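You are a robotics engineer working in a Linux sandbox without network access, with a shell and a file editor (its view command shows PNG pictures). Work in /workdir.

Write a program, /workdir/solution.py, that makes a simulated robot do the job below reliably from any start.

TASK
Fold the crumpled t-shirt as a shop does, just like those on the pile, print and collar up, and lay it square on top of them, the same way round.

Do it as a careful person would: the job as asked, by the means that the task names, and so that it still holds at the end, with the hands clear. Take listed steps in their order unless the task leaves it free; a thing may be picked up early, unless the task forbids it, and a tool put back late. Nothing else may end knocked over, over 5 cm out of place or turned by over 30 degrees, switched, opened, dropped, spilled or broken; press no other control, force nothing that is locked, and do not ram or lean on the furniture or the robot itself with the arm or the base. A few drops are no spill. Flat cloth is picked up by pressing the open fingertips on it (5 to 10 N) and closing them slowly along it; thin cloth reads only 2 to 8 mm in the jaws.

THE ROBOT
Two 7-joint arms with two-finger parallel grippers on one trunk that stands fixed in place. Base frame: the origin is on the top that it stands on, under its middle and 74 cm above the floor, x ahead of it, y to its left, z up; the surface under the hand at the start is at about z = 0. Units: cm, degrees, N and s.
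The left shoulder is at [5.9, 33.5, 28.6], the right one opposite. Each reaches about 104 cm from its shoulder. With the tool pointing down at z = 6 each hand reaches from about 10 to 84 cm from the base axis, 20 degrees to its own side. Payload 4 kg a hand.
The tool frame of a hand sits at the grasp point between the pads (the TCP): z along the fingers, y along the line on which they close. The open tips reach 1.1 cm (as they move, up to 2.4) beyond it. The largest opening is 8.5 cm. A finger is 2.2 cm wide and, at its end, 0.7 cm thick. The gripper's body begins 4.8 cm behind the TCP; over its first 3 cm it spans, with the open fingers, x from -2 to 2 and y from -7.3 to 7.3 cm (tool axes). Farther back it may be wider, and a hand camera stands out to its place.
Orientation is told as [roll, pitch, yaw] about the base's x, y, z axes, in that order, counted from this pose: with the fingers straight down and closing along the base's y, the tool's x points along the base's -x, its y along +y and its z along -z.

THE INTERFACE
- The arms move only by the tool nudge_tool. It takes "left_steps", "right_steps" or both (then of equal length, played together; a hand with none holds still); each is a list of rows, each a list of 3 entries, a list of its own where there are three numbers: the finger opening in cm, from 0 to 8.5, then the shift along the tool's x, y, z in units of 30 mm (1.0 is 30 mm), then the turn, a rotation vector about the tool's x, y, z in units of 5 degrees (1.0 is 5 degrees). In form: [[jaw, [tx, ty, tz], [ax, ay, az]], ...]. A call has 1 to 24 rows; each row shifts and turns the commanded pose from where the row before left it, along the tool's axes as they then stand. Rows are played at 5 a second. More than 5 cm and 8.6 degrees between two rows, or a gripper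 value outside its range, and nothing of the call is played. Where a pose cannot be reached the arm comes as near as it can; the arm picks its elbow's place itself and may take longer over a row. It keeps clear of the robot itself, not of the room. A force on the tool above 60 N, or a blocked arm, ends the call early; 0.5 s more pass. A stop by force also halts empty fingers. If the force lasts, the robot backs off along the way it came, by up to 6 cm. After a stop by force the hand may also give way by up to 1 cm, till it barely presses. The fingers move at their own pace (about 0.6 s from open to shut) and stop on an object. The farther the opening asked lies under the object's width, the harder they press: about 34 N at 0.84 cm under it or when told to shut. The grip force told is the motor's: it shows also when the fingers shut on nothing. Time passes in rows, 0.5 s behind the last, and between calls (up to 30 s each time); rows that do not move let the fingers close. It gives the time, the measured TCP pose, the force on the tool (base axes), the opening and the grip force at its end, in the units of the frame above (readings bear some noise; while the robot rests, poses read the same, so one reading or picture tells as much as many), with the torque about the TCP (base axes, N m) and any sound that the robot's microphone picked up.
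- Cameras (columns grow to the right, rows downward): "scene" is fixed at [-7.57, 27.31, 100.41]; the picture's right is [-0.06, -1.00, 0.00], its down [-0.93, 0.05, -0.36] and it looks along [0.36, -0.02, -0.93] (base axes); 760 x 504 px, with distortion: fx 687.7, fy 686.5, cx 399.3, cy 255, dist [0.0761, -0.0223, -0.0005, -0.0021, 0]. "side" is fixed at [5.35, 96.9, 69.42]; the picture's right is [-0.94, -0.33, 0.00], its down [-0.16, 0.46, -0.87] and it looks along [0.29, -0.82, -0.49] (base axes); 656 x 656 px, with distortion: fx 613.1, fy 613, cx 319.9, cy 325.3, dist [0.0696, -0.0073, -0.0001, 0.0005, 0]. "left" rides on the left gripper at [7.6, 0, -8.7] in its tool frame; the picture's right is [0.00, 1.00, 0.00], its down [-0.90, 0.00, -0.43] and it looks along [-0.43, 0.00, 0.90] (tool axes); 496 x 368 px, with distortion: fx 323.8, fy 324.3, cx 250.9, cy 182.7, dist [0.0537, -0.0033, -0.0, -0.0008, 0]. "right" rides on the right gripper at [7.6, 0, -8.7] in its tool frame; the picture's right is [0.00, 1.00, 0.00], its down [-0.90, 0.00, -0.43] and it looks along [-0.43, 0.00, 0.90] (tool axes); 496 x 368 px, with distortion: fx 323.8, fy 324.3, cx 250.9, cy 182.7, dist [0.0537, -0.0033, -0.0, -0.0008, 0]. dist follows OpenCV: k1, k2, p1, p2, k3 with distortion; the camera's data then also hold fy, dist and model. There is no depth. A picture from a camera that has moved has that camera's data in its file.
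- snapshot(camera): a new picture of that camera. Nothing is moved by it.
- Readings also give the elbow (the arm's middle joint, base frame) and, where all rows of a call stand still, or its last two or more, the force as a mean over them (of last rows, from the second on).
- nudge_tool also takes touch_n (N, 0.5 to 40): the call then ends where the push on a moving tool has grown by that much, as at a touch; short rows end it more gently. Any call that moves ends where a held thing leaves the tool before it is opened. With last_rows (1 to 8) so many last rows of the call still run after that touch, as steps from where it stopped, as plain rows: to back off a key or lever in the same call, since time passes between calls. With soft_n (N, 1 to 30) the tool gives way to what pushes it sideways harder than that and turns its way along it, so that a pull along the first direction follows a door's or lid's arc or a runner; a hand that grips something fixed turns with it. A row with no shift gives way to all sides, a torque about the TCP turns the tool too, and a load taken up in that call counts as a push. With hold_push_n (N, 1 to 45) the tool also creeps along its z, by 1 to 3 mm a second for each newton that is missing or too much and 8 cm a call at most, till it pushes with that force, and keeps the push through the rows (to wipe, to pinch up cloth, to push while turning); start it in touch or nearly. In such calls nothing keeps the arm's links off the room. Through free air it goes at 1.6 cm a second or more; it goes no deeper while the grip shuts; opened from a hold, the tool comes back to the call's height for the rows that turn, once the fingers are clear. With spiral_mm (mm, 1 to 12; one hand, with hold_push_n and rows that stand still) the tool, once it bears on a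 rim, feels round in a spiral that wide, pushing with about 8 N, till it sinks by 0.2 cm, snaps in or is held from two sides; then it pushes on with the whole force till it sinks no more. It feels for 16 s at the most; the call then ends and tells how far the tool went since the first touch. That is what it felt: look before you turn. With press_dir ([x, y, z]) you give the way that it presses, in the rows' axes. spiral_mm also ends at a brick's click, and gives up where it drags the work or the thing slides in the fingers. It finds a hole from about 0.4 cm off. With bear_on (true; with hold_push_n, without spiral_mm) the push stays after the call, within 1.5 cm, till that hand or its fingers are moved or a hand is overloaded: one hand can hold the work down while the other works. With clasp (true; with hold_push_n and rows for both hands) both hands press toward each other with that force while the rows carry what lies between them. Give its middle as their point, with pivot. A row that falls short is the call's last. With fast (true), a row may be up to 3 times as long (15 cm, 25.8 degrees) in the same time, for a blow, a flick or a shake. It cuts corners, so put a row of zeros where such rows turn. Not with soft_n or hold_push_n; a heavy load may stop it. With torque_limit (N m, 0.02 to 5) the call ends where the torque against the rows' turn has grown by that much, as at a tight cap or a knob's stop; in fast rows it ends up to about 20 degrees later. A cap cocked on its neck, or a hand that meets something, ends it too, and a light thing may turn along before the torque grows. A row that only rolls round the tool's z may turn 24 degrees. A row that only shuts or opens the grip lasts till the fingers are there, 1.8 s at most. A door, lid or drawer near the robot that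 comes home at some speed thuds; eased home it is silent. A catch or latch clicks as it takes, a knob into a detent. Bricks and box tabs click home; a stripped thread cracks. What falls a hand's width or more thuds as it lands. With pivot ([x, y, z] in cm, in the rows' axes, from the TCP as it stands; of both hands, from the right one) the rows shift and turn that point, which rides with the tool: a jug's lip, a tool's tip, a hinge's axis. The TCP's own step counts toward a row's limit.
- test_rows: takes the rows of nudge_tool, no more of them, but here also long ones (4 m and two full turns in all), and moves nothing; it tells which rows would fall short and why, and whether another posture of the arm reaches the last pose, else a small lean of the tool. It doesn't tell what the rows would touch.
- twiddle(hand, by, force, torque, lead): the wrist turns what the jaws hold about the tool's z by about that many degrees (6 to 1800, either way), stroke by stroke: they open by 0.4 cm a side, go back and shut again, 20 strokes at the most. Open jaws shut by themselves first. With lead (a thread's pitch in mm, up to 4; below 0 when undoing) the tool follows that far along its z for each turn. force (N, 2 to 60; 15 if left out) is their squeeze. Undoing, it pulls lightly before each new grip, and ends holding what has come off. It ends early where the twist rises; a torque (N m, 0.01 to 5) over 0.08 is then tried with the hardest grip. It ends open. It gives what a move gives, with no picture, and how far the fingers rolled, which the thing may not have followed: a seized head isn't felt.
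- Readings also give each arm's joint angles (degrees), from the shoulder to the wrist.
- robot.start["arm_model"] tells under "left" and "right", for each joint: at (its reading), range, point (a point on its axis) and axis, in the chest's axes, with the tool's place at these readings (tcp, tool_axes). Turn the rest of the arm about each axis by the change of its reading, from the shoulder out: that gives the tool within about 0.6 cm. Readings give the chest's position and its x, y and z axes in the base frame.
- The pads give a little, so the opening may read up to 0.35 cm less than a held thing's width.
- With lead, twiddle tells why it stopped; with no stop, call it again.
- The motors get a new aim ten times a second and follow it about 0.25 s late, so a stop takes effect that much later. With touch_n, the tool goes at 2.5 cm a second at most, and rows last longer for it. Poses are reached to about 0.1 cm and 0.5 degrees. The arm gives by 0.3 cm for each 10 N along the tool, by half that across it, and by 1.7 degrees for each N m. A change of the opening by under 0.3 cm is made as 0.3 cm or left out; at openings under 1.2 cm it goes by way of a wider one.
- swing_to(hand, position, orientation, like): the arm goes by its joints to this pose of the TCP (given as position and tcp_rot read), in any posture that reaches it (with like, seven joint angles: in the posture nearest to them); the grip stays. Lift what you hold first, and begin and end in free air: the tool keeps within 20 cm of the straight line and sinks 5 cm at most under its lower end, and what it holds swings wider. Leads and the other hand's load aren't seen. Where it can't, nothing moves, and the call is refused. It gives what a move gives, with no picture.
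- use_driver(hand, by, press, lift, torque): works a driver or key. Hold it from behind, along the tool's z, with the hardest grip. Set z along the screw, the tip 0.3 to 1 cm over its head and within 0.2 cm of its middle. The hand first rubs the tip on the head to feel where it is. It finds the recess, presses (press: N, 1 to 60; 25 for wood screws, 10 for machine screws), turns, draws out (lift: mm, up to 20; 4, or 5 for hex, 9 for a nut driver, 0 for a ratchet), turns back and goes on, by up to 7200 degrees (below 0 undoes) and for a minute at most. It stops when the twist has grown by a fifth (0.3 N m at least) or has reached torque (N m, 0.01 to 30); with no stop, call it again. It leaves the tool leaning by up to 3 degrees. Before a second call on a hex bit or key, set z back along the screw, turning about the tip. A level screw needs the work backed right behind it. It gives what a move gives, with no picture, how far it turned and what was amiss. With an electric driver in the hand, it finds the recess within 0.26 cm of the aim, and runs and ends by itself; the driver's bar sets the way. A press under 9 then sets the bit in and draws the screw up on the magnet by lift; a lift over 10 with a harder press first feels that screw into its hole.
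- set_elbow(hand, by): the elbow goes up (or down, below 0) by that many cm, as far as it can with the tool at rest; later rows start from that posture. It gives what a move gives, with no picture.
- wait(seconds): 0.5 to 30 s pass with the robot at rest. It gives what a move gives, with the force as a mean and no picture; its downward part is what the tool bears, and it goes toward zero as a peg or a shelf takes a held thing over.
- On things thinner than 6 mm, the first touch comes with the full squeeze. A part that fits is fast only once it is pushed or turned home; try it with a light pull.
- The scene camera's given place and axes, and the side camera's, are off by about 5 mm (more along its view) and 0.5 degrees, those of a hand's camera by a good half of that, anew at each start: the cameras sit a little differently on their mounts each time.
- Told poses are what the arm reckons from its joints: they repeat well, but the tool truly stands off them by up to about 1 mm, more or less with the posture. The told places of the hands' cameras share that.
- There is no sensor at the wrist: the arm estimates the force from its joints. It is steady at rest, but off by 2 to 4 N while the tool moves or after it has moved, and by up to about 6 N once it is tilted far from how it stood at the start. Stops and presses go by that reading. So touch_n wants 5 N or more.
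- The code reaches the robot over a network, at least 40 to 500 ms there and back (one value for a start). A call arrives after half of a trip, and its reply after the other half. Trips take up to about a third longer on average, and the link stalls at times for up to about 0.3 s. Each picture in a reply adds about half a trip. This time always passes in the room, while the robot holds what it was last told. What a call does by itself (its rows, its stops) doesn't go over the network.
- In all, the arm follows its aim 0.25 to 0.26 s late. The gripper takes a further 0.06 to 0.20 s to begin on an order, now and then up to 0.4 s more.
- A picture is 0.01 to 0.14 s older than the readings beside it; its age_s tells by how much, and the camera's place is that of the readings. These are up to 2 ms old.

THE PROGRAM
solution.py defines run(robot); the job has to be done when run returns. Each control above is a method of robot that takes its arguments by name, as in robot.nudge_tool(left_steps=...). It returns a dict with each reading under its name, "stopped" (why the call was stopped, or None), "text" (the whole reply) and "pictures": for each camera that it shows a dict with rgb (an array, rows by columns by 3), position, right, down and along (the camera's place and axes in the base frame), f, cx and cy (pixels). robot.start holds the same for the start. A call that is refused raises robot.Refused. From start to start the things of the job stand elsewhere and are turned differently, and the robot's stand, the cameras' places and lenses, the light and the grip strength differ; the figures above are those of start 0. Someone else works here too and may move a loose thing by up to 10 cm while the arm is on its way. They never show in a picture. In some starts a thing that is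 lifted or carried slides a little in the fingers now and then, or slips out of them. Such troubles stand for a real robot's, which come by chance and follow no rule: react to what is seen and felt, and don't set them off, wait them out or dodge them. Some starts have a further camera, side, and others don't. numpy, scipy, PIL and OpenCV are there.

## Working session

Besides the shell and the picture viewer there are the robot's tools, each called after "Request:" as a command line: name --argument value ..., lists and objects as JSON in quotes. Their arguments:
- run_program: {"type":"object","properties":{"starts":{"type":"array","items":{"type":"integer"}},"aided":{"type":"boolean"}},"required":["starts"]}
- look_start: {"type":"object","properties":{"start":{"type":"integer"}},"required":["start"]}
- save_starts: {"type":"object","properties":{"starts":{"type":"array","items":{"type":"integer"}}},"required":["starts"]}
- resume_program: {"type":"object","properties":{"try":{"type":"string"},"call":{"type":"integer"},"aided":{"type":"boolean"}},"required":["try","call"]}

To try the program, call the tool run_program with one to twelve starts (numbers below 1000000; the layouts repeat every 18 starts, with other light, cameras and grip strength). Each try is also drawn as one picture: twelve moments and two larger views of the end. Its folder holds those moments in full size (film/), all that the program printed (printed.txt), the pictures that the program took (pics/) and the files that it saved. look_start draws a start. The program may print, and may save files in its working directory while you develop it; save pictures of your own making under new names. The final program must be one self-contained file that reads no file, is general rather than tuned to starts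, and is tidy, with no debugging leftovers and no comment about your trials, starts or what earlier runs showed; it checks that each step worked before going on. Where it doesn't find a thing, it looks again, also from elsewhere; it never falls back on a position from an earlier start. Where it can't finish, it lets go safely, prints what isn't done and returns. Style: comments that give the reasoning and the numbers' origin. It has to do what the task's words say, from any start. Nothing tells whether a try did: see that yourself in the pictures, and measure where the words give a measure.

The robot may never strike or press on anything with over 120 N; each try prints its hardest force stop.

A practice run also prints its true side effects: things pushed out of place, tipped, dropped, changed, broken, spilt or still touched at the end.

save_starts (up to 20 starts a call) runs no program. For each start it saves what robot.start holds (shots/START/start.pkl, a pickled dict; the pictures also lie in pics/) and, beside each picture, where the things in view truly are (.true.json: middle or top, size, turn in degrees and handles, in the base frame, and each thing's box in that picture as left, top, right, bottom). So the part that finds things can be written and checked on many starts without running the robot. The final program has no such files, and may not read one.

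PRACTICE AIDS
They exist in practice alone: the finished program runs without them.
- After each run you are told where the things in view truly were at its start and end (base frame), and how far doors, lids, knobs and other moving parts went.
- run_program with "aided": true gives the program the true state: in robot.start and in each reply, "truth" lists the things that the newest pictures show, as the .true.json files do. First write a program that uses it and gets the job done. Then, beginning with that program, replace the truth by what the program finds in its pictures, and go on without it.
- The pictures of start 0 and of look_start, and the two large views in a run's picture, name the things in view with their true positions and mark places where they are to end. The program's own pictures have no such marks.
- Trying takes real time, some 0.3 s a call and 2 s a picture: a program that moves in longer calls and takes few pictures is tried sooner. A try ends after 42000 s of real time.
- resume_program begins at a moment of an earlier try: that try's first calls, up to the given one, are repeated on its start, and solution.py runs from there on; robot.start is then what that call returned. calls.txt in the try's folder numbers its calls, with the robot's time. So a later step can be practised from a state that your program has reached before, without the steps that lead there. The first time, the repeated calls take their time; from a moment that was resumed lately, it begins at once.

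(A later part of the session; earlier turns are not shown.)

```bash
cd /workdir && cat dev/f_find.py; cat endview.py big.py sheet.py
```

```text
# ---------------------------------------------------------------- finding the pile and the shirt

DISC_RADIUS = 4.68  # of the print's blue disc, measured on the pile's shirts
RING = 3.5 * heading(np.arange(0, 360, 20)).T


def blue_pixels(rgb):
    r, g, b = np.moveaxis(cv2.GaussianBlur(np.asarray(rgb, np.float32), (0, 0), 1.0), -1, 0)
    return (b - g > 0.13 * b + 2) & (g - r > 0.2 * g) & (b > 45)


def read_prints(cam, centre, half, z):
    """Every whole print, taken to lie on the level z: (middle of its disc, bearing of the collar, radius)."""
    chart = Chart(centre, half, 5)
    rgb, free, blue, cloth = chart.warp(cam, z, cam['rgb'], ~cam['hidden'], blue_pixels(cam['rgb']), cloth_pixels(cam['rgb']))
    xy, found = chart.cells(), []
    blue = shrink(blue * free > 0.5, 1)
    blobs = ndimage.label(grow(blue, 2 * chart.scale))[0] * grow(blue, 1)  # the fish cuts the disc in two
    for i in 1 + np.flatnonzero(np.bincount(blobs.ravel())[1:] > 15 * chart.scale ** 2):
        hull = cv2.convexHull(xy[blobs == i].astype(np.float32))
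        moments, reach = cv2.moments(hull), cv2.minEnclosingCircle(hull)[1]
        middle, radius = np.array([moments['m10'], moments['m01']]) / moments['m00'], np.sqrt(moments['m00'] / np.pi)
        if not (3.5 < reach < 6.2 and radius > 0.85 * reach):
            continue
        # The text is a bar paler than the cloth, just beyond the disc on the side away from the collar.
        red = rgb[..., 0] / np.maximum(rgb[..., 1], 1)
        pale = np.clip((red - np.median(red[cloth > 0.5])) / 0.3, 0, 1) * (free > 0.5)
        bar = np.array([(x, y) for x in np.arange(-5, 5.1, 0.5) for y in (-0.4, 0, 0.4)])

        def contrast(a, d):
            rows = [chart.read(pale, middle + (bar - (0, d + e)) @ turn2(a - 90).T).mean() for e in (0, -1.3, 1.4)]
            return rows[0] - max(rows[1:]), a, d

        _, a, d = max(contrast(a, d) for a in range(0, 360, 5) for d in radius * np.arange(1.2, 1.6, 0.1))
        strength, a, d = max(contrast(a + b, d + e) for b in range(-6, 7) for e in (-0.3, 0, 0.3))
        if strength > 0.3:
            found.append((middle, a + 2, reach))  # the letters' weight slants the bar by 2 degrees
    return found


class Pile(Frame):
    """The top shirt of the pile, from its middle."""
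    size = np.array([18.9, 22.9])
    DISC_AT = -2.25  # where a folded shirt's print lies along its length

    def __init__(self, disc_middle, collar, top):
        self.centre, self.top = disc_middle - self.DISC_AT * heading(collar), top
        super().__init__(self.centre, collar)

    def box(self, margin):
        return self.world(np.array([(-1, -1), (1, -1), (1, 1), (-1, 1)]) * (self.size / 2 + margin))

    def covers(self, cam):
        """The pixels of a picture that the pile may fill; its lower shirts stand out by up to a centimetre."""
        outline = project(cam, [at(xy, z) for xy in self.box(0.9) for z in (0, self.top - 1)])
        mask = np.zeros(cam['hidden'].shape, np.uint8)
        if outline.min() > -5e3:
            cv2.fillConvexPoly(mask, cv2.convexHull(outline.astype(np.int32)), 1)
        return mask > 0


def piles_in(cam, centre, half):
    """The prints that lie well above the table, in the middle of a cloth rectangle of a folded shirt's size."""
    found, cloth = [], ndimage.binary_fill_holes(cloth_pixels(cam['rgb']))
    for middle, collar, radius in read_prints(cam, centre, half, 6):
        # A print that looks larger than it is lies nearer to the camera.
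        eye, nearer = cam['position'], DISC_RADIUS / radius
        top = eye[2] - (eye[2] - 6) * nearer
        level = (top + 6) / 2 if eye[2] < 55 else 6
        pile = Pile(eye[:2] + (middle - eye[:2]) * (eye[2] - level) / (eye[2] - 6), collar, level)
        ring = np.vstack([np.linspace(a, b, 8) for a, b in zip(pile.box(-2.8), np.roll(pile.box(-2.8), 1, 0))])
        u, v = project(cam, np.c_[ring, np.full(len(ring), level)]).T
        seen = ndimage.map_coordinates((~cam['hidden']).astype(float), [v, u], order=0) > 0
        if seen.mean() > 0.6 and ndimage.map_coordinates(cloth.astype(float), [v, u], order=0)[seen].mean() > 0.7:
            found.append(pile)
    return found


class Sighting:
    """The shirt as seen from above, put together from one or more pictures."""

    def __init__(self, room, cams, near, z):
        self.chart = chart = Chart(near, 62, 4)
        self.known, cloth, self.blue = np.zeros((3, chart.n, chart.n), bool)
        self.rgb = np.zeros((chart.n, chart.n, 3), np.float32)
        on_table = grow(chart.fill(room.corners), 10 * chart.scale)
        for cam in cams:
            pile = room.pile.covers(cam)
            teal = cloth_pixels(cam['rgb']) & ~pile
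            free = ~cam['hidden'] | teal  # nothing on the robot is teal
            rgb, free, teal, blue = chart.warp(cam, z, cam['rgb'], free, teal, blue_pixels(cam['rgb']) & teal)
            new = (free > 0.99) & ~self.known
            self.rgb[new], cloth[new], self.blue[new] = rgb[new], teal[new] > 0.5, blue[new] > 0.5
            self.known |= new
        # White and orange of the print are holes in the teal; a gap in the cloth that shows the table is larger.
        parts, count = ndimage.label(grow(shrink(cloth & on_table, 2), 2))
        sizes = np.bincount(parts.ravel(), minlength=2)[1:] / chart.scale ** 2
        self.mask = ndimage.binary_fill_holes(grow(parts == 1 + sizes.argmax(), 2) & cloth) if sizes.max() > 100 else parts < 0
        self.blue &= shrink(self.mask, 2)
        self.area = self.mask.sum() / chart.scale ** 2
        self.points = chart.cells()[self.mask]
        self.cut_off = chart.cells()[grow(self.mask, 2) & ~self.known]
        if self.area:
            self.centre = self.points.mean(0)
            contours = cv2.findContours(self.mask.astype(np.uint8), cv2.RETR_EXTERNAL, cv2.CHAIN_APPROX_NONE)[0]
            self.outline = chart.world(max(contours, key=len)[:, 0])
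            prints = [p for cam in cams for p in read_prints(cam, self.centre, 30, z) if chart.read(self.blue, p[0][None] + RING).mean() > 0.5]
            self.print = prints[0] if prints else None

    def inside(self, xy, margin):
        """The nearest point that lies this far inside the outline."""
        core = self.chart.cells()[shrink(self.mask, margin * self.chart.scale)]
        return core[np.linalg.norm(core - xy, axis=1).argmin()]

    def tip_near(self, xy, radius=5.):
        """The outline's sharpest point within this radius, and the direction from it into the cloth."""
        apart = np.linalg.norm(self.outline - xy, axis=1)
        nearby = self.outline[apart <= max(radius, apart.min())]
        inside = np.linalg.norm(self.points[::3] - nearby[:, None], axis=-1) < 5
        best = inside.sum(1).argmin()
        return nearby[best], unit(self.points[::3][inside[best]].mean(0) - nearby[best])


def note_pile(room, cam):
    """Someone may have moved the pile: take it from any picture that shows it well."""
    found = [p for p in piles_in(cam, room.pile.centre, 26) if np.linalg.norm(p.centre - room.pile.centre) < 14]
    if found:
        room.pile = min(found, key=lambda p: np.linalg.norm(p.centre - room.pile.centre))
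    return bool(found)


def survey(arms, cams, pile=None):
    """Finds the table and, unless it is given, the pile; returns where the shirt is."""
    room = arms.room
    for cam in cams:
        room.add(cam)
        room.fit()
    chart, visited = room.chart, []
    cells = chart.cells()
    for _ in range(9):
        room.pile = pile or next((p for cam in cams[::-1] for p in piles_in(cam, room.corners.mean(0), 80)), None)
        on_table = grow(chart.fill(room.corners), 4)
        seen, cloth = np.zeros((2, chart.n, chart.n))
        for cam in cams:
            free = ~cam['hidden'] & ~(room.pile.covers(cam) if room.pile else False)
            free, teal = chart.warp(cam, 2, free, cloth_pixels(cam['rgb']) & free)
            seen, cloth = seen + free, cloth + teal
        parts, count = ndimage.label(shrink(on_table & (cloth > 0.5 * seen + 0.1), 1))
        blobs = sorted((cells[parts == i + 1] for i in range(count)), key=len, reverse=True)
        blobs = [b.mean(0) for b in blobs if len(b) > 25]
        if room.pile and blobs:
            return blobs[0]
        # Something is missing: look at any cloth not yet seen from above, then at the largest unseen part of the table.
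        unseen = ndimage.uniform_filter((grow(on_table, 8) & (seen < 0.5)) + 0.01 * on_table, 31) * shrink(on_table, 10)
        for place in visited:
            unseen[np.linalg.norm(cells - place, axis=-1) < 18] = 0
        places = [b for b in blobs if all(np.linalg.norm(b - v) > 12 for v in visited)]
        visited.append(places[0] if places else cells.reshape(-1, 2)[unseen.argmax()])
        cams.append(look_at(arms, patch(visited[-1], 24)))
        room.fit()
    raise Trouble('the %s was not found' % ('shirt' if room.pile else 'pile'))


def see_shirt(arms, points):
    """Looks at the shirt from above, again and from elsewhere till all of it has been seen.
    Points above the table tell of a folded shirt, which is seen from nearer."""
    room, cams, near = arms.room, [], points.mean(0)[:2]
    z, heights = (2, (40, 46)) if points[0, 2] else (0.8, (52, 60, 68))
    for attempt in range(4):
        cams.append(look_at(arms, points, heights, avoid=[c['position'] for c in cams]))
        room.fit()
        note_pile(room, cams[-1])
        shirt = Sighting(room, cams, near, z)
        if shirt.area and len(shirt.cut_off) < 24:
            return shirt
        if shirt.area:
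            points = np.vstack([patch(xy, 7) for xy in shirt.cut_off[::1 + len(shirt.cut_off) // 5]] + [patch(shirt.centre, 8)])
        else:
            points = patch(near + 18 * heading(120 * attempt), 25)
    if shirt.area:
        return shirt
    raise Trouble('the shirt was not found')


# The right half of the flat shirt, measured from above: x across, y toward the collar, 0 at the neck's middle.
HALF = np.array([(0, 0), (3.5, 0.2), (5.2, 1.0), (13.5, -2.8), (24.2, -10), (19, -18), (15.8, -16.6), (15.8, -41.2)])
PATTERN = np.vstack([HALF, HALF[:0:-1] * (-1, 1)])
HALF_WIDTH, LENGTH, DISC, MIDDLE = 15.8, 41.2, np.array([0, -12.2]), np.array([0, -20])


class Fit(Frame):
    """The pattern laid over a sighting so that as much of their outlines agree as can. Folds only take cloth
    away from the pattern, so outline that falls inside it costs nothing and outline outside it does."""
    sheet = Chart((0, -20), 60, 4)
    inside = sheet.fill(PATTERN)
    distance = (ndimage.distance_transform_edt(~inside) - ndimage.distance_transform_edt(inside)) / sheet.scale

    def __init__(self, shirt):
        """A print that shows whole holds the pattern, to within about 1 cm and 5 degrees."""
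        self.shirt, edge = shirt, shirt.outline[::3]

        def agreement(pose):
            return self.merit(self.sheet.read(self.distance, (edge - pose[:2]) @ turn2(pose[2])), 0.9).mean()

        def loss(pose):
            if not shirt.print:
                return -agreement(pose)
            off = pose[:2] + turn2(pose[2]) @ DISC - shirt.print[0]
            return -agreement(pose) + 0.1 * (off @ off + (wrap(pose[2] + 90 - shirt.print[1]) / 8) ** 2)

        starts = self.guesses(edge) if not shirt.print else \
            [np.r_[shirt.print[0] - DISC[1] * heading(shirt.print[1]), shirt.print[1] - 90 + a] for a in (-5, 0, 5)]
        best = min((minimize(loss, p, method='Nelder-Mead',
                             options=dict(initial_simplex=p + np.eye(4, 3) * (1, 1, 3), xatol=.05, fatol=2e-4))
                    for p in starts), key=lambda r: r.fun)
        self.agreement = agreement(best.x)
        self.place(best.x[:2], best.x[2] + 90)

    def place(self, neck, collar):
        super().__init__(neck, collar)
        self.outline = self.local(self.shirt.outline)

    def square_up(self, sides):
        """Turns the frame about the print till the folds on these sides run along it. Returns how far out each
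        fold lies, from the shoulder to the hem."""
        ys = np.arange(-6, -37, -3.)
        for _ in range(3):
            folds = {s: np.array([self.side_at(s, y) for y in ys]) for s in sides}
            collar = self.collar - np.degrees(np.mean([np.polyfit(ys, s * folds[s], 1)[0] for s in sides]))
            self.place(self.shirt.print[0] - DISC[1] * heading(collar), collar)
        return folds

    def guesses(self, edge):
        grid, trials = Chart(self.shirt.centre, 50, 1), []
        drawn = np.zeros((grid.n, grid.n), np.float32)
        np.add.at(drawn, tuple(np.clip(np.round(grid.pixel(edge)), 0, grid.n - 1).astype(int).T[::-1]), 1)
        wide, offsets = self.merit(self.distance, 1.4), Chart((0, 0), 68, 1).cells()
        for angle in range(0, 360, 6):
            scores = cv2.matchTemplate(self.sheet.read(wide, offsets @ turn2(angle) + (0, -20)), drawn, cv2.TM_CCORR)
            row, column = np.unravel_index(scores.argmax(), scores.shape)
            middle = self.shirt.centre - (np.array([column, row]) - (len(scores) - 1) / 2)
            trials.append((scores.max(), *(middle + 20 * heading(angle + 90)), angle))
        return [np.array(t[1:]) for t in sorted(trials, reverse=True)[:5]]

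    @staticmethod
    def merit(distance, width):
        return np.exp(-(distance / width) ** 2 / 2) - 0.35 * np.clip(distance - 1, 0, 5)

    def shown(self, *corners, within=1.5):
        """The part of this run of the pattern's outline that the sighting's outline follows."""
        points = self.world(np.vstack([np.linspace(a, b, 2 + int(np.linalg.norm(np.subtract(a, b)))) for a, b in zip(corners, corners[1:])]))
        return (np.linalg.norm(points[:, None] - self.shirt.outline, axis=-1).min(1) < within).mean()

    def face_up(self):
        """Whether the body lies print up. Blue at the very outline, with no text to go with it, is on a flap."""
        shirt = self.shirt
        if shirt.print:
            return True
        cell, red = shirt.chart.scale ** -2, shirt.rgb[..., 0] / np.maximum(shirt.rgb[..., 1], 1)
        text = (red > np.median(red[shirt.mask]) + 0.2) & (red < 1.1) & shrink(shirt.mask, 6) & ~grow(shirt.blue, 5)
        on_flap = (shirt.blue & ~shrink(shirt.mask, 6)).sum() * cell > 1.5
        note('text %.1f blue %.1f' % (text.sum() * cell, shirt.blue.sum() * cell), 'on flap', on_flap)  #DBG
        return text.sum() * cell > 2 or (shirt.blue.sum() * cell > 4 and not on_flap)
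# endview.py RUN START...: last picture from above with the pile's shirts' true boxes
from dv import *
import sys
ims=[]
for s in sys.argv[2:]:
    c=loadcam(sorted(glob.glob(f'runs/{sys.argv[1]}_start{s}/cam*.pkl'))[-1]); P=sorted([t for t in c['truth'] if 'folded' in t['name']],key=lambda t:-t['centre'][2]); t=[t for t in c['truth'] if 'neck' in t][0]
    ch=Chart(P[0]['centre'][:2],18,20,P[0]['yaw']); im=ch.warp(c,7.5,c['rgb'])[0]; im=(255*(im.clip(0,255)/255)**.75).astype(np.uint8).copy()
    for p,col in zip(P,((255,0,0),(255,160,0),(255,255,0))):
        cv2.polylines(im,[ch.pixel(p['centre'][:2]+np.array([(-1,-1),(1,-1),(1,1),(-1,1)])*(9.45,11.45)@turn2(p['yaw']).T).astype(np.int32)],True,col,1)
    print(s,'corners',((np.array(t['corners'])[:,:2]-P[0]['centre'][:2])@turn2(P[0]['yaw'])).round(1).tolist(),'top',t['top_z'])
    ims.append(im[::-1])
tile(ims,min(4,len(ims)),'view/a.png')
# big.py run start:see ... : larger top views
from dv import *
from t_t1 import sees
import sys
ims=[]
for a in sys.argv[2:]:
    s,k=a.split(':'); fs=sees(sys.argv[1],s)[int(k)]; c=loadcam(fs[-1] if int(k)<0 else fs[0]); t=[t for t in c['truth'] if 'neck' in t][0]
    C=np.array(t['own_corners']); ang=bearing(np.array(t['neck'][:2])-np.array(t['centre'][:2]))
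    ch=Chart(t['centre'][:2],26,8,ang-90); im=ch.warp(c,t['centre'][2]+.3,c['rgb'])[0][::-1]; im=(255*(im.clip(0,255)/255)**.75).astype(np.uint8).copy()
    for l,p in zip('hHsSn',t['own_corners']+[t['neck']]):
        u,v=ch.pixel(p[:2]); cv2.putText(im,l,(int(u)-4,ch.n-int(v)+4),0,.45,(255,0,0),1)
    for g in range(0,ch.n,40): im[:6,g]=0; im[g,:6]=0
    cv2.putText(im,f"{a} {t['lies_open']} top {t['top_z']}",(9,20),0,.5,(200,0,0),1); ims.append(im)
tile(ims,min(4,len(ims)),'view/a.png')
# sheet.py run starts... : top views of every sighting
from dv import *
import sys,re
run=sys.argv[1]; rows=[]
for s in sys.argv[2:]:
    d=f'runs/{run}_start{s}'; last=None; row=[]
    for line in open(d+'/log.txt'):
        m=re.match(r'\s+#(\d+) snapshot',line)
        if m: last=int(m.group(1))
        if line.startswith('SEE'):
            c=loadcam(f'{d}/cam{last:03d}.pkl'); T=[t for t in c['truth'] if 'neck' in t]
            if not T: continue
            t=T[0]; ch=Chart(t["centre"][:2],30,3.6,-90); im=ch.warp(c,.5,c['rgb'])[0][::-1].clip(0,255).astype(np.uint8).copy()
            for k,p in zip('hHsSn',t['own_corners']+[t['neck']]):
                u,v=ch.pixel(p[:2]); cv2.putText(im,k,(int(u)-4,ch.n-int(v)+4),0,.45,(255,0,0),1)
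            cv2.putText(im,f"{s}: {line.split()[1]} {t['lies_open']}",(3,14),0,.5,(255,255,0),1); row.append(im)
    rows.append(row)
n=max(map(len,rows)); tile([im for r in rows for im in r+[r[0]*0]*(n-len(r))],n,'view/a.png')
```

```bash
cd /workdir && tail -30 runs/024_start33/log.txt | cut -c1-260; ls runs/024_start33 | head -30; cat runs/024_start33/printed.txt | tail -20
```

```text
        truth [[48.7, 4.9, 1.0], [20.1, 5.9, 2.1], [17.3, -22.6, 0.4], [52.9, -24.4, 0.3]] [36.4, -32.8, 0.2] 0.8 3.7
   #36 nudge_tool {'right_steps': 1, 'left_steps': 1} t=131.5 real=2603 
        left [23.65, -29.92, 3.88] [0.1, -0.3, 164.7] F [2.2, 1.5, -1.8] gap 2.39 0.1 q [75, 62, 1, 54, -2, 64, -58]
        right [47.02, -31.48, 2.85] [-51.1, 32.1, 164.4] F [0.5, 2.6, 3.9] gap 2.45 0.1 q [-77, 82, -56, 129, 1, -2, 53]
        truth [[48.7, 4.9, 1.0], [20.1, 5.8, 2.1], [17.3, -22.6, 0.5], [53.0, -23.9, 0.5]] [37.0, -33.4, 0.2] 0.82 3.5
   #37 nudge_tool {'right_steps': 3, 'left_steps': 3} t=132.7 real=2618 
        left [23.64, -30.93, 13.28] [0.1, -0.3, 164.7] F [1.7, 0.5, -2.1] gap 2.39 0.0 q [75, 58, 2, 44, -2, 78, -58]
        right [46.01, -33.79, 12.27] [-50.7, 32.0, 164.5] F [-0.7, 1.3, 0.6] gap 2.39 0.0 q [-84, 67, -65, 130, -4, 9, 46]
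        truth [[48.7, 4.9, 1.0], [20.1, 5.8, 2.1], [17.3, -22.6, 0.5], [53.0, -23.9, 0.5]] [36.7, -34.5, 0.2] 0.83 3.5
held True
   #38 snapshot {'camera': 'scene'} t=None real=2634 
TROUBLE no place to look from
   #39 snapshot {'camera': 'scene'} t=None real=2662 
TROUBLE no place to look from
   #40 snapshot {'camera': 'scene'} t=None real=2692 
TROUBLE no place to look from
   #41 snapshot {'camera': 'scene'} t=None real=2722 
TROUBLE no place to look from
   #42 snapshot {'camera': 'scene'} t=None real=2752 
TROUBLE no place to look from
   #43 snapshot {'camera': 'scene'} t=None real=2777 
TROUBLE no place to look from
   #44 snapshot {'camera': 'scene'} t=None real=2807 
TROUBLE no place to look from
   #45 snapshot {'camera': 'scene'} t=None real=2836 
TROUBLE no place to look from
   #46 snapshot {'camera': 'scene'} t=None real=2867 
TROUBLE no place to look from
Not done: the shirt is not yet spread out, folded or on the pile (no place to look from).
SEE end [{'name': 'teal t-shirt', 'centre': [35.8, -16.2, 0.6], 'corners': [[20.1, 6.3, 1.1], [19.8, -29.6, 0.8], [52.9, -31.1, 2.2], [48.7, 4.9, 1.0]], 'top_z': 3.5, 'own_corners': [[48.7, 4.9, 1.0], [20.1, 5.8, 2.1], [17.3, -22.6, 0.5], [53.0, -23.9, 0.5]], 
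calls.txt
cam002.pkl
cam014.pkl
cam027.pkl
cam038.pkl
cam039.pkl
cam040.pkl
cam041.pkl
cam042.pkl
cam043.pkl
cam044.pkl
cam045.pkl
cam046.pkl
film
film.png
log.txt
pics
printed.txt
solution.py
```

```bash
cd /workdir && for s in 18 19 20 31 35; do grep -h "ON PILE\|FAULT\|Not done" runs/024_start$s/log.txt; done; OMP_NUM_THREADS=1 python endview.py 024 18 19 20 31 35
```

```text
ON PILE [-0.5 -1.2] turn 0.0 over [0.7 0.2] [ 1.4 -0.6]
FAULT None
ON PILE [ 0.  -0.5] turn 8.0 over [0.4 0.4] [-0.6 -0.1]
FAULT None
ON PILE [-0.9 -0.3] turn 5.0 over [1.2 1.4] [-0.1  1.2]
FAULT None
ON PILE [-0.   0.5] turn 6.0 over [0.9 0.4] [0.2 1.2]
FAULT None
ON PILE [-0.8  0.3] turn 3.0 over [-0.3  1.2] [-0.6  0.9]
FAULT None
18 corners [[-10.3, -10.3], [6.9, -10.2], [9.2, 8.0], [-10.2, 8.0]] top 9.8
19 corners [[-8.2, -10.6], [8.9, -11.0], [8.1, 10.0], [-9.8, 8.5]] top 9.8
20 corners [[-11.0, 9.2], [-8.4, -12.4], [8.8, -11.0], [8.1, 10.3]] top 9.7
31 corners [[-10.9, 8.5], [-9.3, -11.8], [7.5, -10.7], [6.2, 11.9]] top 9.6
35 corners [[-8.0, 10.9], [-6.3, -10.1], [6.1, -12.4], [9.0, 9.9]] top 11.4
```

View /workdir/view/a.png

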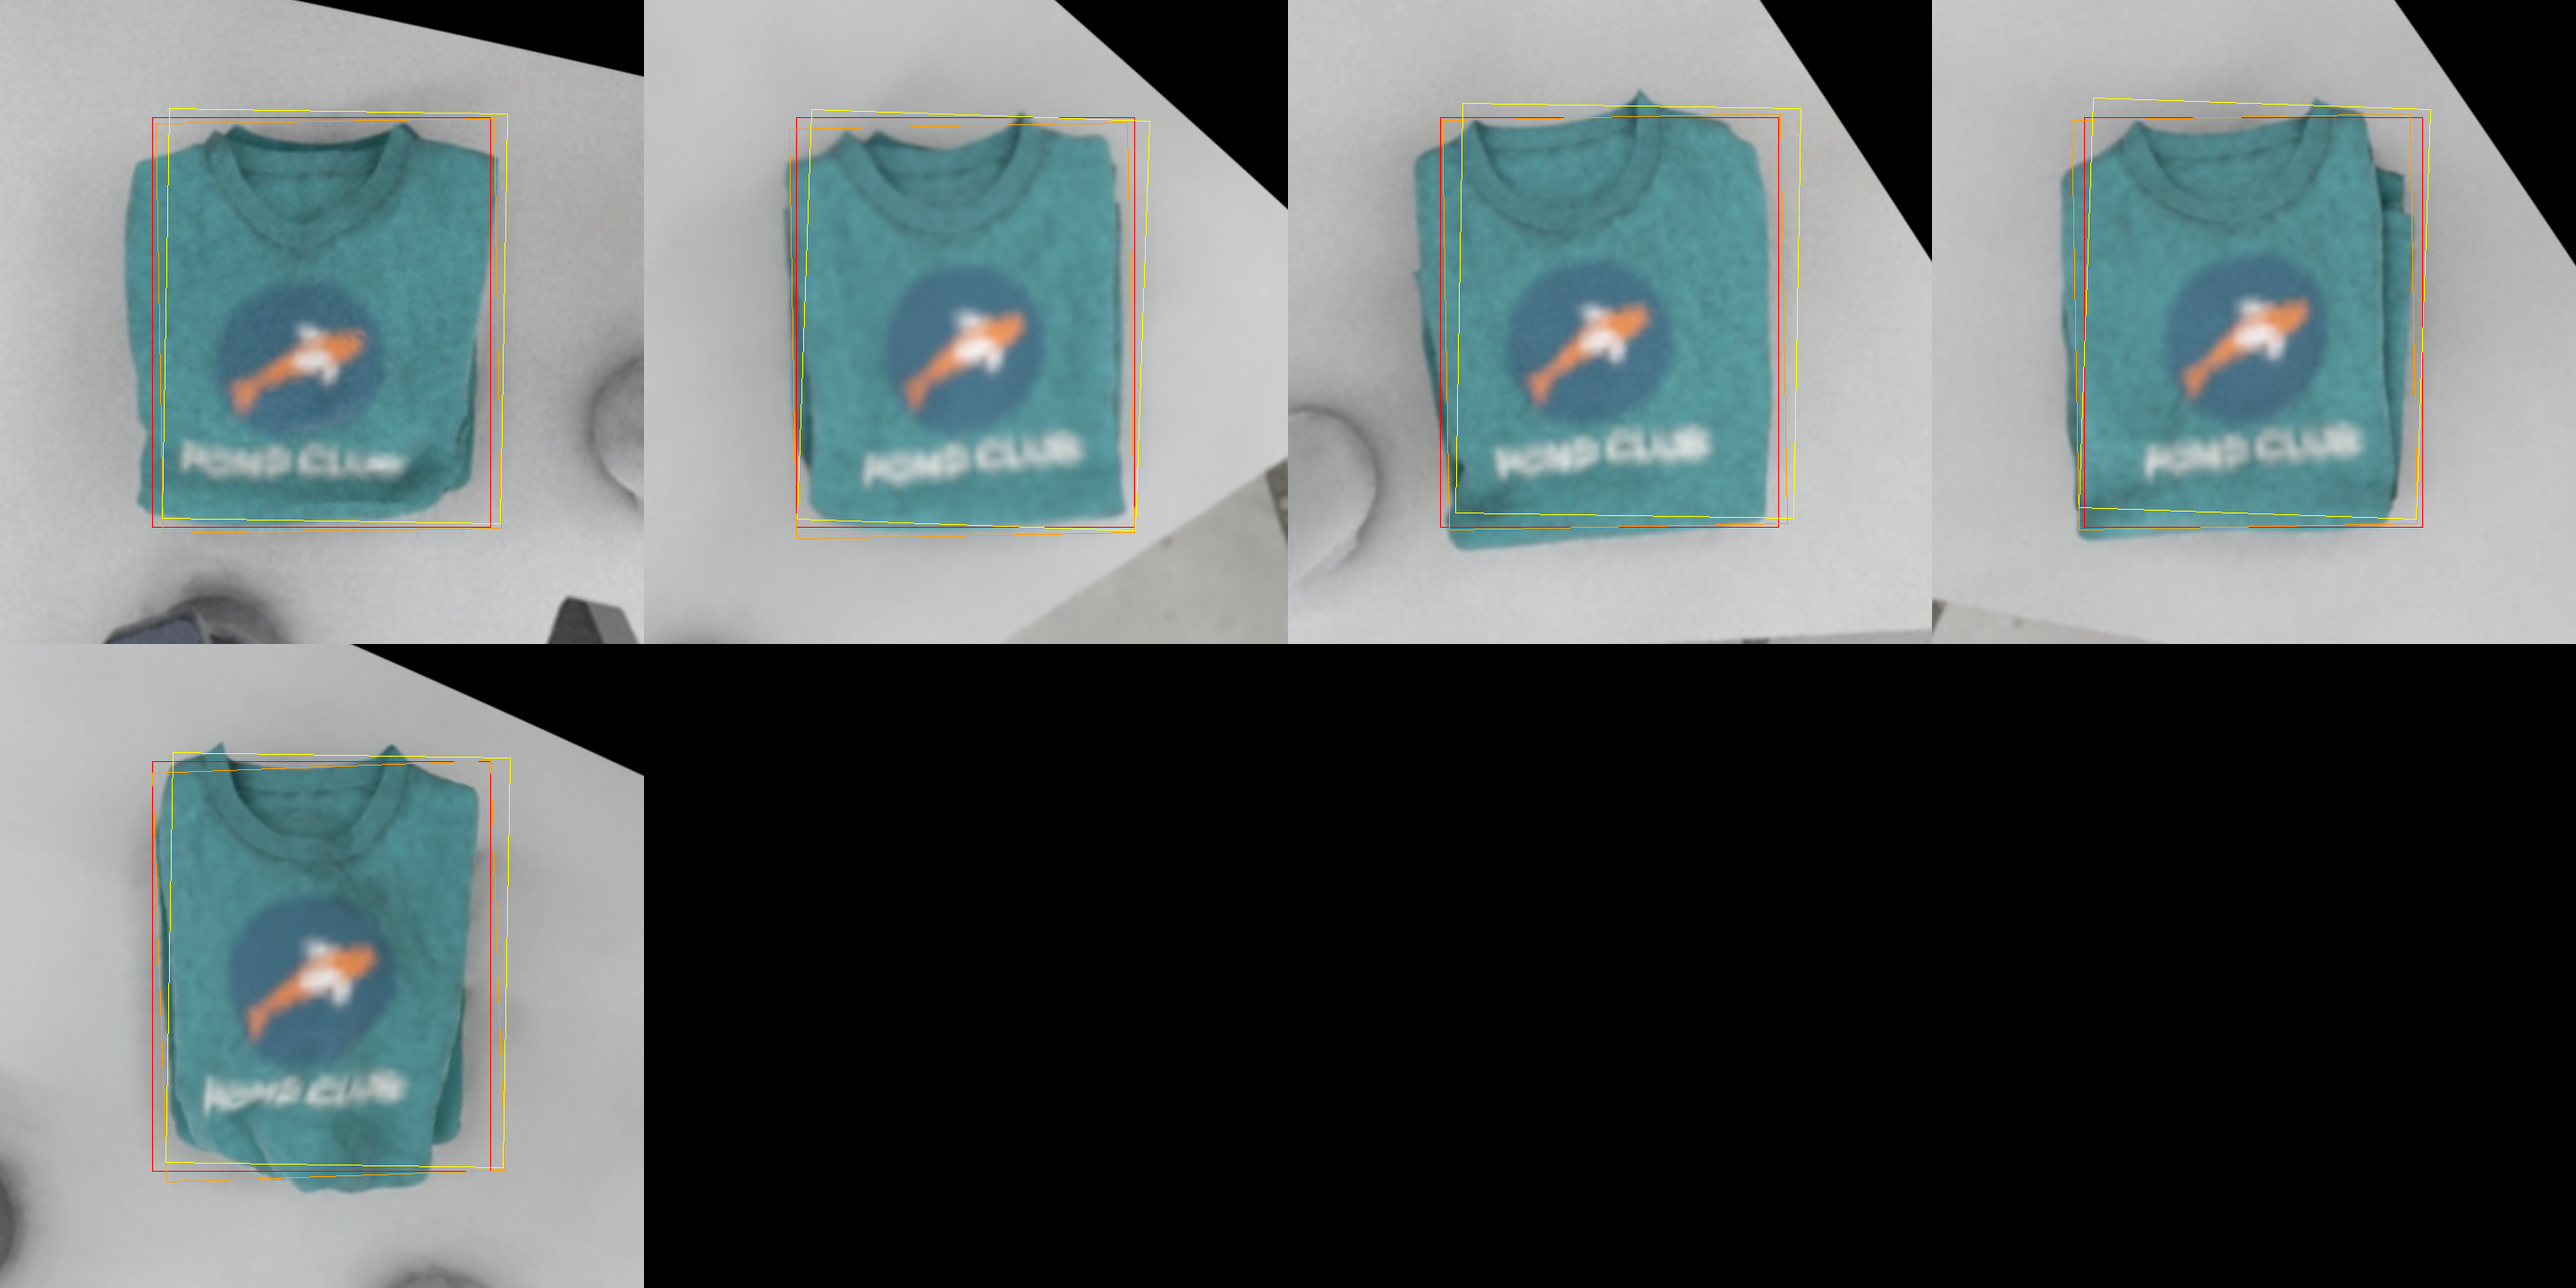

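```bash
cd /workdir && cat dv.py t_t1.py t_s.py show.py raw.py; for s in 23 25 26 35 32; do echo == $s; grep -n -A14 "^SLIDE" runs/024_start$s/log.txt | cut -c1-330 | grep -v truth | head -24; done
```

```text
import glob,pickle
for _f in sorted(glob.glob('/workdir/dev/[a-h]_*.py')): exec(open(_f).read())
def loadcam(f):
    c=pickle.load(open(f,'rb')); h,w=c['rgb'].shape[:2]
    c['hidden']=np.unpackbits(c['hidden'])[:h*w].reshape(h,w)>0; c['rgb']=c['rgb'].astype(np.float32); return c
def startcams(i):
    d=pickle.load(open(f'/workdir/shots/{i}/start.pkl','rb')); J={h:d[h+'_joint angles'] for h in HANDS}
    return {c:dict(p,rgb=balanced(p['rgb']),hidden=hidden_by_robot(p,c,J)) for c,p in d['pictures'].items()}
def tile(ims,cols,f):
    h=max(i.shape[0] for i in ims); w=max(i.shape[1] for i in ims)
    ims=[np.pad(np.clip(i,0,255).astype(np.uint8),((0,h-i.shape[0]),(0,w-i.shape[1]),(0,0))) for i in ims]
    ims+= [ims[0]*0]*(-len(ims)%cols)
    cv2.imwrite(f,np.vstack([np.hstack(ims[i:i+cols]) for i in range(0,len(ims),cols)])[:,:,::-1])
import json,time
def truth_of(s):
    T={}
    for f in sorted(glob.glob(f'/workdir/shots/{s}/pics/*.true.json')):
        for t in json.load(open(f))['things']: T[tuple(t['centre'])]=t
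    return list(T.values())
def room_of(s):
    import os
    f=f'/tmp/room{s}.pkl'
    room=Room()
    if os.path.exists(f): room.__dict__.update(pickle.load(open(f,'rb')))
    else:
        for c in list(startcams(s).values())+[loadcam(f) for f in sorted(glob.glob(f'/workdir/runs/007_start{s}/cam*.pkl'))]: room.add(c); room.fit()
        pickle.dump({k:v for k,v in room.__dict__.items() if k not in('chart','waiting')},open(f,'wb'))
    T=truth_of(s); P=[t for t in T if 'folded' in t['name']]
    t=max(P,key=lambda t:t['centre'][2]) if P else dict(centre=[.9,52.1],yaw=74)
    room.pile=Pile(np.array(t['centre'][:2])-2.25*heading(t['yaw']+90),t['yaw']+90,6.2)
    return room,[t for t in T if 'neck' in t][0]
class Draw:
    def __init__(s,room,title=''):
        s.im=np.full((450,450,3),255,np.uint8); s.poly(room.corners,(150,150,150)); s.poly(room.pile.box(0),(0,150,150))
        s.line([room.pile.centre,room.pile.centre+11*heading(room.pile.collar)],(0,150,150))
        for p in((6,33),(6,-33),(0,0)): cv2.circle(s.im,tuple(s.px(p)),12,(0,0,0),1)
        n,o=room.sides[room.back]; t=np.array([-n[1],n[0]]); s.line([n*(o+2)-t*90,n*(o+2)+t*90],(150,80,0))
        cv2.putText(s.im,title,(3,14),0,.45,(0,0,0),1)
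    def px(s,p): p=np.asarray(p,float); return np.stack([225-p[...,1]*2.5,270-p[...,0]*2.5],-1).astype(np.int32)
    def poly(s,p,c): cv2.polylines(s.im,[s.px(np.asarray(p)[:,:2])],True,c,1)
    def line(s,p,c): cv2.polylines(s.im,[s.px(np.asarray(p)[:,:2])],False,c,1)
    def carry(s,c):
        for t in c.tracks:
            col=(255,0,0) if t.hand=='left' else (0,0,255); s.line(t.tips,col); cv2.circle(s.im,tuple(s.px(t.tips[0,:2])),3,col,-1)
from dv import *
import re
def sees(run,s):
    d=f'runs/{run}_start{s}'; out=[]; cur=[]
    for line in open(d+'/log.txt'):
        m=re.match(r'\s+#(\d+) snapshot',line)
        if m: cur.append(f'{d}/cam{int(m.group(1)):03d}.pkl')
        if line.startswith('SEE'): out.append(cur); cur=[]
    return out
if __name__=='__main__':
  ims=[]
  for s,k in((0,4),(6,3),(9,4),(2,3),(30,4),(6,4)):
    cams=[loadcam(f) for f in sees('008',s)[k]]; t=[t for t in cams[-1]['truth'] if 'neck' in t][0]
    c=np.array(t['own_corners'])[:,:2]; n=np.array(t['neck'][:2]); room,_=room_of(s%18)
    S=Sighting(room,cams,np.array(t['centre'][:2]))
    pr=read_prints(cams[0],n,30,.5); a=pr[0][1] if pr else bearing(n-c[:2].mean(0))
    ch=Chart(n-22*heading(a),28,10,a-90); xy=ch.cells()
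    im=np.dstack([S.chart.read(S.rgb[...,i],xy) for i in range(3)])[::-1].clip(0,255).astype(np.uint8).copy()
    for g in range(-25,26,5):
        p=int(ch.n/2+g*10); cv2.line(im,(p,0),(p,ch.n),(255,255,0) if g==0 else (200,200,255),1)
    for g in range(0,46,5):
        p=int(ch.n/2-220+g*10); cv2.line(im,(0,p),(ch.n,p),(255,255,0) if g==0 else (200,200,255),1)
    print(s,k,np.round((c-n)@turn2(a-90),1).tolist(),[np.round((p[0]-n)@turn2(a-90),1) for p in pr]); ims.append(im)
  tile(ims,3,'view/a.png')
from dv import *
import sys
def note(*a): print(*a)
ims=[]
for s in map(int,sys.argv[1:]):
    room,t=room_of(s); room.waiting={h:drawn_in(room,h) for h in HANDS}; room.ease=Ease(room); p=room.pile; t0=time.time()
    B=berths(room,23); k=next((i for i,f in enumerate(B[:14]) if Climb(f,23).plan(room)),None); t1=time.time()
    st=Frame(np.array((25.,24) if s==0 else t['centre'][:2]),257 if s==0 else room.angle+90*(s%4)); g=B[k or 0]
    P=sliding_course(room,st,g); bl,ed=room.elbow_room(g.world(FOOTPRINT))
    n,o=room.sides[room.back]
    print(s,k,'berth',p.local(g.origin).round(1),round(wrap(g.collar-p.collar)),'blocked %.1f edge %.1f'%(bl.min(),ed.min()),'corridor %.1f'%(o+1-(p.box(0)@n).max()),'facing %.0f'%wrap(p.collar-bearing(n)),'%.0f %.1f s'%(t1-t0,time.time()-t1))
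    d=Draw(room,str(s))
    for q in P[::2]: d.poly(Frame(q[:2],q[2]).world([(-9.5,-11),(9.5,-11),(9.5,10.5),(-9.5,10.5)]),(200,0,0))
    d.poly(g.world([(-9.5,-11),(9.5,-11),(9.5,10.5),(-9.5,10.5)]),(0,0,200)); ims.append(d.im[::1,::1])
tile([cv2.resize(i,(340,340),interpolation=cv2.INTER_AREA) for i in ims],6,'view/a.png')
# show.py RUN START [cols]: log digest + top views of each SEE + raw pictures taken in between
from dv import *
from t_t1 import sees
import sys,re
run,s=sys.argv[1:3]; d=f'runs/{run}_start{s}'; ims=[]; raw=[]; last=None; pend=[]
for line in open(d+'/log.txt'):
    m=re.match(r'\s+#(\d+) snapshot',line)
    if m and glob.glob(f'{d}/cam{int(m[1]):03d}.pkl'): pend.append(f'{d}/cam{int(m[1]):03d}.pkl')
    if line.startswith('SEE'):
        c=loadcam(pend.pop()); t=[t for t in c['truth'] if 'neck' in t]; raw+=pend; pend=[]
        if not t: continue
        t=t[0]; ang=bearing(np.array(t['neck'][:2])-np.array(t['centre'][:2]))
        ch=Chart(t['centre'][:2],25,7,ang-90); im=ch.warp(c,t['centre'][2]+.3,c['rgb'])[0][::-1]; im=(255*(im.clip(0,255)/255)**.75).astype(np.uint8).copy()
        for l,p in zip('hHsSn',t['own_corners']+[t['neck']]):
            u,v=ch.pixel(p[:2]); cv2.putText(im,l,(int(u)-4,ch.n-int(v)+4),0,.45,(255,0,0),1)
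        for g in range(0,ch.n,35): im[:6,g]=0; im[g,:6]=0
        cv2.putText(im,f"{line.split()[1]} open {t['lies_open']} top {t['top_z']}",(9,20),0,.5,(200,0,0),1); ims.append(im)
    if not line.startswith('   '): print(line.strip()[:230])
    elif '!!' in line: print(line.strip()[:160])
raw+=pend
if len(sys.argv)>3: raw=[raw[int(i)] for i in sys.argv[3].split(',') if i]
for f in raw:
    c=loadcam(f); im=cv2.resize(c['rgb'],(350,int(350*c['rgb'].shape[0]/c['rgb'].shape[1])),interpolation=cv2.INTER_AREA); im=(255*(im.clip(0,255)/255)**.75).astype(np.uint8).copy()
    cv2.putText(im,f[-7:-4]+c['name'],(5,15),0,.5,(200,0,0),1); ims.append(im)
tile(ims,min(5,len(ims)),'view/a.png'); print(line[:80] if 0 else re.findall(r'real=\d+',open(d+'/log.txt').read())[-1])
# raw.py RUN START [cols] [width] [idx]: all saved pictures of a run
from dv import *
import sys
d=f'runs/{sys.argv[1]}_start{sys.argv[2]}'; a=sys.argv[3:]+[None]*3; W=int(a[1] or 400); ims=[]; fs=sorted(glob.glob(d+'/cam*.pkl'))
if a[2]: fs=[fs[int(i)] for i in a[2].split(',')]
for f in fs:
    c=loadcam(f); im=c['rgb']; t=[t for t in c['truth'] or [] if 'neck' in t]
    if c['name'] in('scene','side') and t:
        u,v=project(c,np.array(t[0]['centre'])).astype(int); u=np.clip(u,140,im.shape[1]-140); v=np.clip(v,104,im.shape[0]-104); im=im[v-104:v+104,u-140:u+140]
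    im=cv2.resize(im,(W,int(W*im.shape[0]/im.shape[1])),interpolation=cv2.INTER_AREA if im.shape[1]>W else cv2.INTER_CUBIC); im=(255*(im.clip(0,255)/255)**.75).astype(np.uint8).copy()
    cv2.putText(im,f[-7:-4]+c['name'],(5,15),0,.5,(200,0,0),1); ims.append(im)
tile(ims,int(a[0] or 5),'view/a.png')
for line in open(d+'/log.txt'):
    if not line.startswith('   ') : print(line.strip()[:260])
    elif '!!' in line: print(line.strip()[:160])
== 23
311:SLIDE right 29 [  0. -20. 104.] 35 [[37.0, 37.0, 464.0], [36.0, 25.0, 460.0], [45.0, 12.0, 460.0], [50.0, -1.0, 460.0], [54.0, -14.0, 448.0], [52.0, -26.0, 448.0], [50.0, -38.0, 432.0], [50.0, -43.0, 388.0], [54.0, -35.0, 352.0]]
312-   #94 swing_to {'hand': 'left', 'like': [-70.0, -10.0, 0.0, 100.0, 0.0, 90.0, 0.0]} t=284.0 real=3070 
313-        left [14.29, 55.66, 39.02] [0.0, 0.2, -110.2] F [-1.4, -1.4, 1.5] gap 8.48 0.1 q [-67, -10, 2, 100, 0, 90, 0]
314-   #95 swing_to {'hand': 'right', 'like': [60.0, 62.0, 0.0, 38.0, -15.0, 66.0, -131.0]} t=299.0 real=3080 
315-        right [36.95, 36.59, 13.16] [-0.1, -20.1, 104.8] F [1.5, -0.1, -1.7] gap 2.36 0.1 q [60, 62, 1, 38, -16, 65, -131]
316-   #96 nudge_tool {'right_steps': 3} t=300.2 real=3092 
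317-        right [37.06, 36.63, 2.88] [-0.1, -20.1, 104.4] F [0.1, -0.4, -0.3] gap 8.52 0.2 q [60, 68, 0, 44, -17, 54, -128]
319-   #97 nudge_tool {'right_steps': 5, 'hold_push_n': 6} t=301.8 real=3138 
320-        right [37.02, 36.81, 2.57] [-0.1, -20.1, 104.4] F [-0.1, -1.2, 4.7] gap 8.52 0.1 q [60, 69, 0, 44, -17, 54, -128]
322-   #98 nudge_tool {'right_steps': 24, 'hold_push_n': 6} t=307.1 real=3353 
323-        right [50.32, -0.64, 1.34] [-0.5, -19.9, 100.0] F [-0.3, 6.3, 16.7] gap 8.8 0.2 q [18, 51, -12, 93, -19, 32, -89]
325-   #99 nudge_tool {'right_steps': 24, 'hold_push_n': 6} t=312.6 real=3575 
== 25
375:SLIDE right 24 [  0.   0. -91.] 24 [[32.0, 23.0, 269.0], [38.0, 11.0, 278.0], [48.0, 5.0, 278.0], [53.0, -7.0, 278.0], [53.0, -21.0, 266.0], [51.0, -33.0, 290.0]]
376-   #114 swing_to {'hand': 'right', 'like': [65.0, 50.0, 0.0, 62.0, -0.0, 69.0, 24.0]} t=357.4 real=4075 
377-        right [31.7, 22.73, 13.25] [0.0, 0.1, -90.6] F [0.1, -0.3, 1.3] gap 8.48 0.1 q [65, 50, -1, 62, 1, 68, 24]
378-   #115 swing_to {'hand': 'left', 'like': [-60.0, -10.0, 0.0, 100.0, 0.0, 90.0, 0.0]} t=360.8 real=4077 
379-        left [18.05, 53.95, 39.09] [0.0, 0.1, -120.2] F [-0.3, -1.1, -1.2] gap 2.39 0.0 q [-62, -10, -1, 100, 0, 90, 1]
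380-   #116 nudge_tool {'right_steps': 3} t=362.0 real=4084 
381-        right [31.81, 22.76, 2.95] [0.0, -0.1, -91.1] F [-1.5, -1.0, 2.2] gap 8.53 0.9 q [65, 57, -1, 67, 1, 56, 23]
383-   #117 nudge_tool {'right_steps': 5, 'hold_push_n': 6} t=363.6 real=4111 
384-        right [31.8, 22.76, 2.59] [0.1, 0.1, -91.2] F [-0.2, -0.3, 5.0] gap 8.53 1.1 q [65, 57, -1, 67, 1, 56, 23]
386-   #118 nudge_tool {'right_steps': 24, 'hold_push_n': 6} t=369.1 real=4193 
387-        right [53.51, -6.42, 1.43] [0.1, 0.1, -82.0] F [-2.0, 2.8, 5.5] gap 8.57 1.1 q [24, 51, -8, 85, 9, 44, 62]
389-   #119 nudge_tool {'right_steps': 22, 'hold_push_n': 6} t=374.1 real=4270 
== 26
642:SLIDE left 16 [   0.  -10. -178.] 16 [[18.0, -8.0, 227.0], [29.0, 1.0, 183.0], [32.0, 3.0, 135.0], [37.0, 2.0, 87.0]]
643-   #215 swing_to {'hand': 'right', 'like': [-30.0, -10.0, 0.0, 100.0, 0.0, 90.0, 0.0]} t=631.4 real=5296 
644-        right [26.87, -45.09, 39.09] [-0.1, 0.0, 150.0] F [0.4, 0.6, 0.3] gap 8.52 0.1 q [-27, -10, 3, 100, 0, 90, 0]
645-   #216 swing_to {'hand': 'left', 'like': [66.0, 30.0, 0.0, 102.0, -12.0, 52.0, -60.0]} t=635.1 real=5299 
646-        left [18.81, -7.65, 13.24] [0.0, -9.8, -177.7] F [-0.5, -0.1, -0.2] gap 2.41 0.0 q [66, 30, 1, 102, -12, 52, -60]
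647-   #217 nudge_tool {'left_steps': 3} t=636.3 real=5304 
648-        left [18.75, -7.63, 2.79] [0.0, -10.4, -178.1] F [0.4, -0.7, 1.0] gap 8.48 0.3 q [64, 42, -2, 107, -15, 36, -55]
650-   #218 nudge_tool {'left_steps': 5, 'hold_push_n': 6} t=637.9 real=5324 
651-        left [18.58, -7.65, 1.98] [-0.1, -10.3, -178.1] F [0.2, 1.5, 3.9] gap 8.52 1.7 q [65, 43, -2, 107, -15, 35, -55]
653-   #219 nudge_tool {'left_steps': 24, 'hold_push_n': 6} t=643.3 real=5407 
654-        left [36.77, 1.59, 1.74] [0.1, -9.9, 42.2] F [-1.7, 0.4, 6.4] gap 8.55 2.1 q [38, 45, -22, 107, 43, 39, 48]
656-   #220 nudge_tool {'left_steps': 5, 'hold_push_n': 6} t=644.9 real=5429 
== 35
375:SLIDE right 13 [ 0.  0. 92.] 13 [[33.0, 18.0, -118.0], [43.0, 10.0, -69.0], [48.0, 5.0, -21.0], [49.0, -3.0, 27.0]]
376-   #117 swing_to {'hand': 'right', 'like': [62.0, 45.0, 0.0, 71.0, -0.0, 64.0, -150.0]} t=367.8 real=4020 
377-        right [33.32, 18.4, 13.23] [-0.1, -0.1, 92.1] F [1.7, -0.5, 1.3] gap 8.52 0.0 q [62, 45, 1, 71, -1, 64, -149]
378-   #118 swing_to {'hand': 'left', 'like': [-50.0, -10.0, 0.0, 100.0, 0.0, 90.0, 0.0]} t=371.3 real=4023 
379-        left [21.47, 51.47, 39.05] [-0.1, 0.0, -130.1] F [2.4, 1.4, -0.1] gap 2.37 0.0 q [-50, -10, 0, 100, 0, 90, 0]
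380-   #119 nudge_tool {'right_steps': 3} t=372.6 real=4030 
381-        right [33.3, 18.4, 2.86] [0.1, 0.1, 92.1] F [1.4, -1.2, 2.1] gap 8.52 0.1 q [63, 54, 2, 76, -2, 51, -148]
383-   #120 nudge_tool {'right_steps': 5, 'hold_push_n': 6} t=374.4 real=4060 
384-        right [33.36, 18.42, 2.42] [-0.1, 0.1, 92.0] F [0.6, -2.6, 3.9] gap 8.52 0.5 q [63, 54, 2, 76, -2, 50, -148]
386-   #121 nudge_tool {'right_steps': 24, 'hold_push_n': 6} t=379.8 real=4178 
387-        right [49.03, -3.19, 2.19] [-0.6, 0.2, -123.0] F [2.7, 2.6, 6.1] gap 8.55 0.3 q [15, 54, -33, 89, 35, 48, -5]
389-   #122 nudge_tool {'right_steps': 3} t=381.1 real=4200 
--
397:SLIDE left 4 [0. 0. 3.] 4 [[47.0, -3.0, 3.0]]
398-   #125 swing_to {'hand': 'right', 'like': [0.0, -20.0, 0.0, 122.0, 0.0, 78.0, 0.0]} t=387.8 real=4206 
399-        right [22.21, -33.03, 30.61] [0.1, 0.1, -179.8] F [2.2, -1.7, -0.4] gap 8.52 0.0 q [0, -20, 0, 122, 0, 78, 0]
400-   #126 swing_to {'hand': 'left', 'like': [41.0, 41.0, 0.0, 80.0, 0.0, 59.0, 136.0]} t=395.6 real=4211 
401-        left [47.1, -2.9, 13.34] [0.2, 0.0, 2.8] F [1.0, 1.0, 1.4] gap 2.37 0.1 q [42, 41, 2, 80, -1, 59, 137]
402-   #127 nudge_tool {'left_steps': 3} t=396.8 real=4218 
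403-        left [47.04, -2.79, 2.77] [-0.2, -0.1, 3.3] F [0.2, 0.7, 1.6] gap 8.52 0.3 q [42, 50, 2, 85, -2, 45, 137]
405-   #128 nudge_tool {'left_steps': 5, 'hold_push_n': 6} t=398.5 real=4250 
406-        left [47.0, -2.78, 2.27] [-0.2, -0.1, 3.3] F [0.3, 0.6, 5.1] gap 8.52 0.6 q [42, 50, 2, 85, -2, 44, 137]
408-   #129 nudge_tool {'left_steps': 4, 'hold_push_n': 6} t=400.0 real=4279 
409-        left [49.08, -3.33, 1.96] [0.3, 0.1, 26.8] F [1.7, 0.4, 4.2] gap 8.52 0.5 q [44, 52, 7, 80, -7, 48, 118]
== 32
892:SLIDE right 13 [  0.   0. 107.] 29 [[17.0, -2.0, 92.0], [16.0, 10.0, 128.0], [10.0, 15.0, 164.0], [-2.0, 18.0, 164.0], [-13.0, 21.0, 164.0], [-22.0, 33.0, 180.0], [-25.0, 46.0, 176.0], [-24.0, 59.0, 164.0]]
893-   #296 swing_to {'hand': 'right', 'like': [71.0, 18.0, 0.0, 123.0, -0.0, 39.0, -144.0]} t=959.7 real=7522 
894-        right [16.71, -2.04, 13.3] [0.1, 0.1, 107.0] F [0.4, -0.6, 1.0] gap 8.52 0.2 q [72, 18, 1, 123, 0, 39, -143]
895-   #297 swing_to {'hand': 'left', 'like': [-10.0, -10.0, 0.0, 100.0, 0.0, 90.0, 0.0]} t=966.2 real=7526 
896-        left [29.69, 37.22, 39.06] [-0.2, 0.0, -170.1] F [-2.1, -1.4, 1.1] gap 8.47 0.0 q [-10, -10, 0, 100, 0, 90, 0]
897-   #298 nudge_tool {'right_steps': 3} t=967.4 real=7530 
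898-        right [16.62, -2.03, 2.78] [0.1, 0.1, 107.0] F [0.5, 0.8, 1.5] gap 8.52 0.5 q [72, 34, 1, 129, -2, 18, -142]
900-   #299 nudge_tool {'right_steps': 5, 'hold_push_n': 6} t=969.0 real=7544 
901-        right [16.62, -2.04, 2.35] [0.2, 0.1, 107.1] F [1.0, 0.3, 3.8] gap 8.52 0.8 q [71, 34, 1, 129, -2, 17, -142]
903-   #300 nudge_tool {'right_steps': 22, 'hold_push_n': 6} t=974.0 real=7594 
904-        right [-1.85, 17.95, 1.59] [0.1, 0.4, 179.4] F [2.2, -1.1, 6.4] gap 8.52 0.7 q [91, 49, -13, 91, 15, 41, -112]
906-   #301 nudge_tool {'right_steps': 3} t=975.3 real=7603 
```

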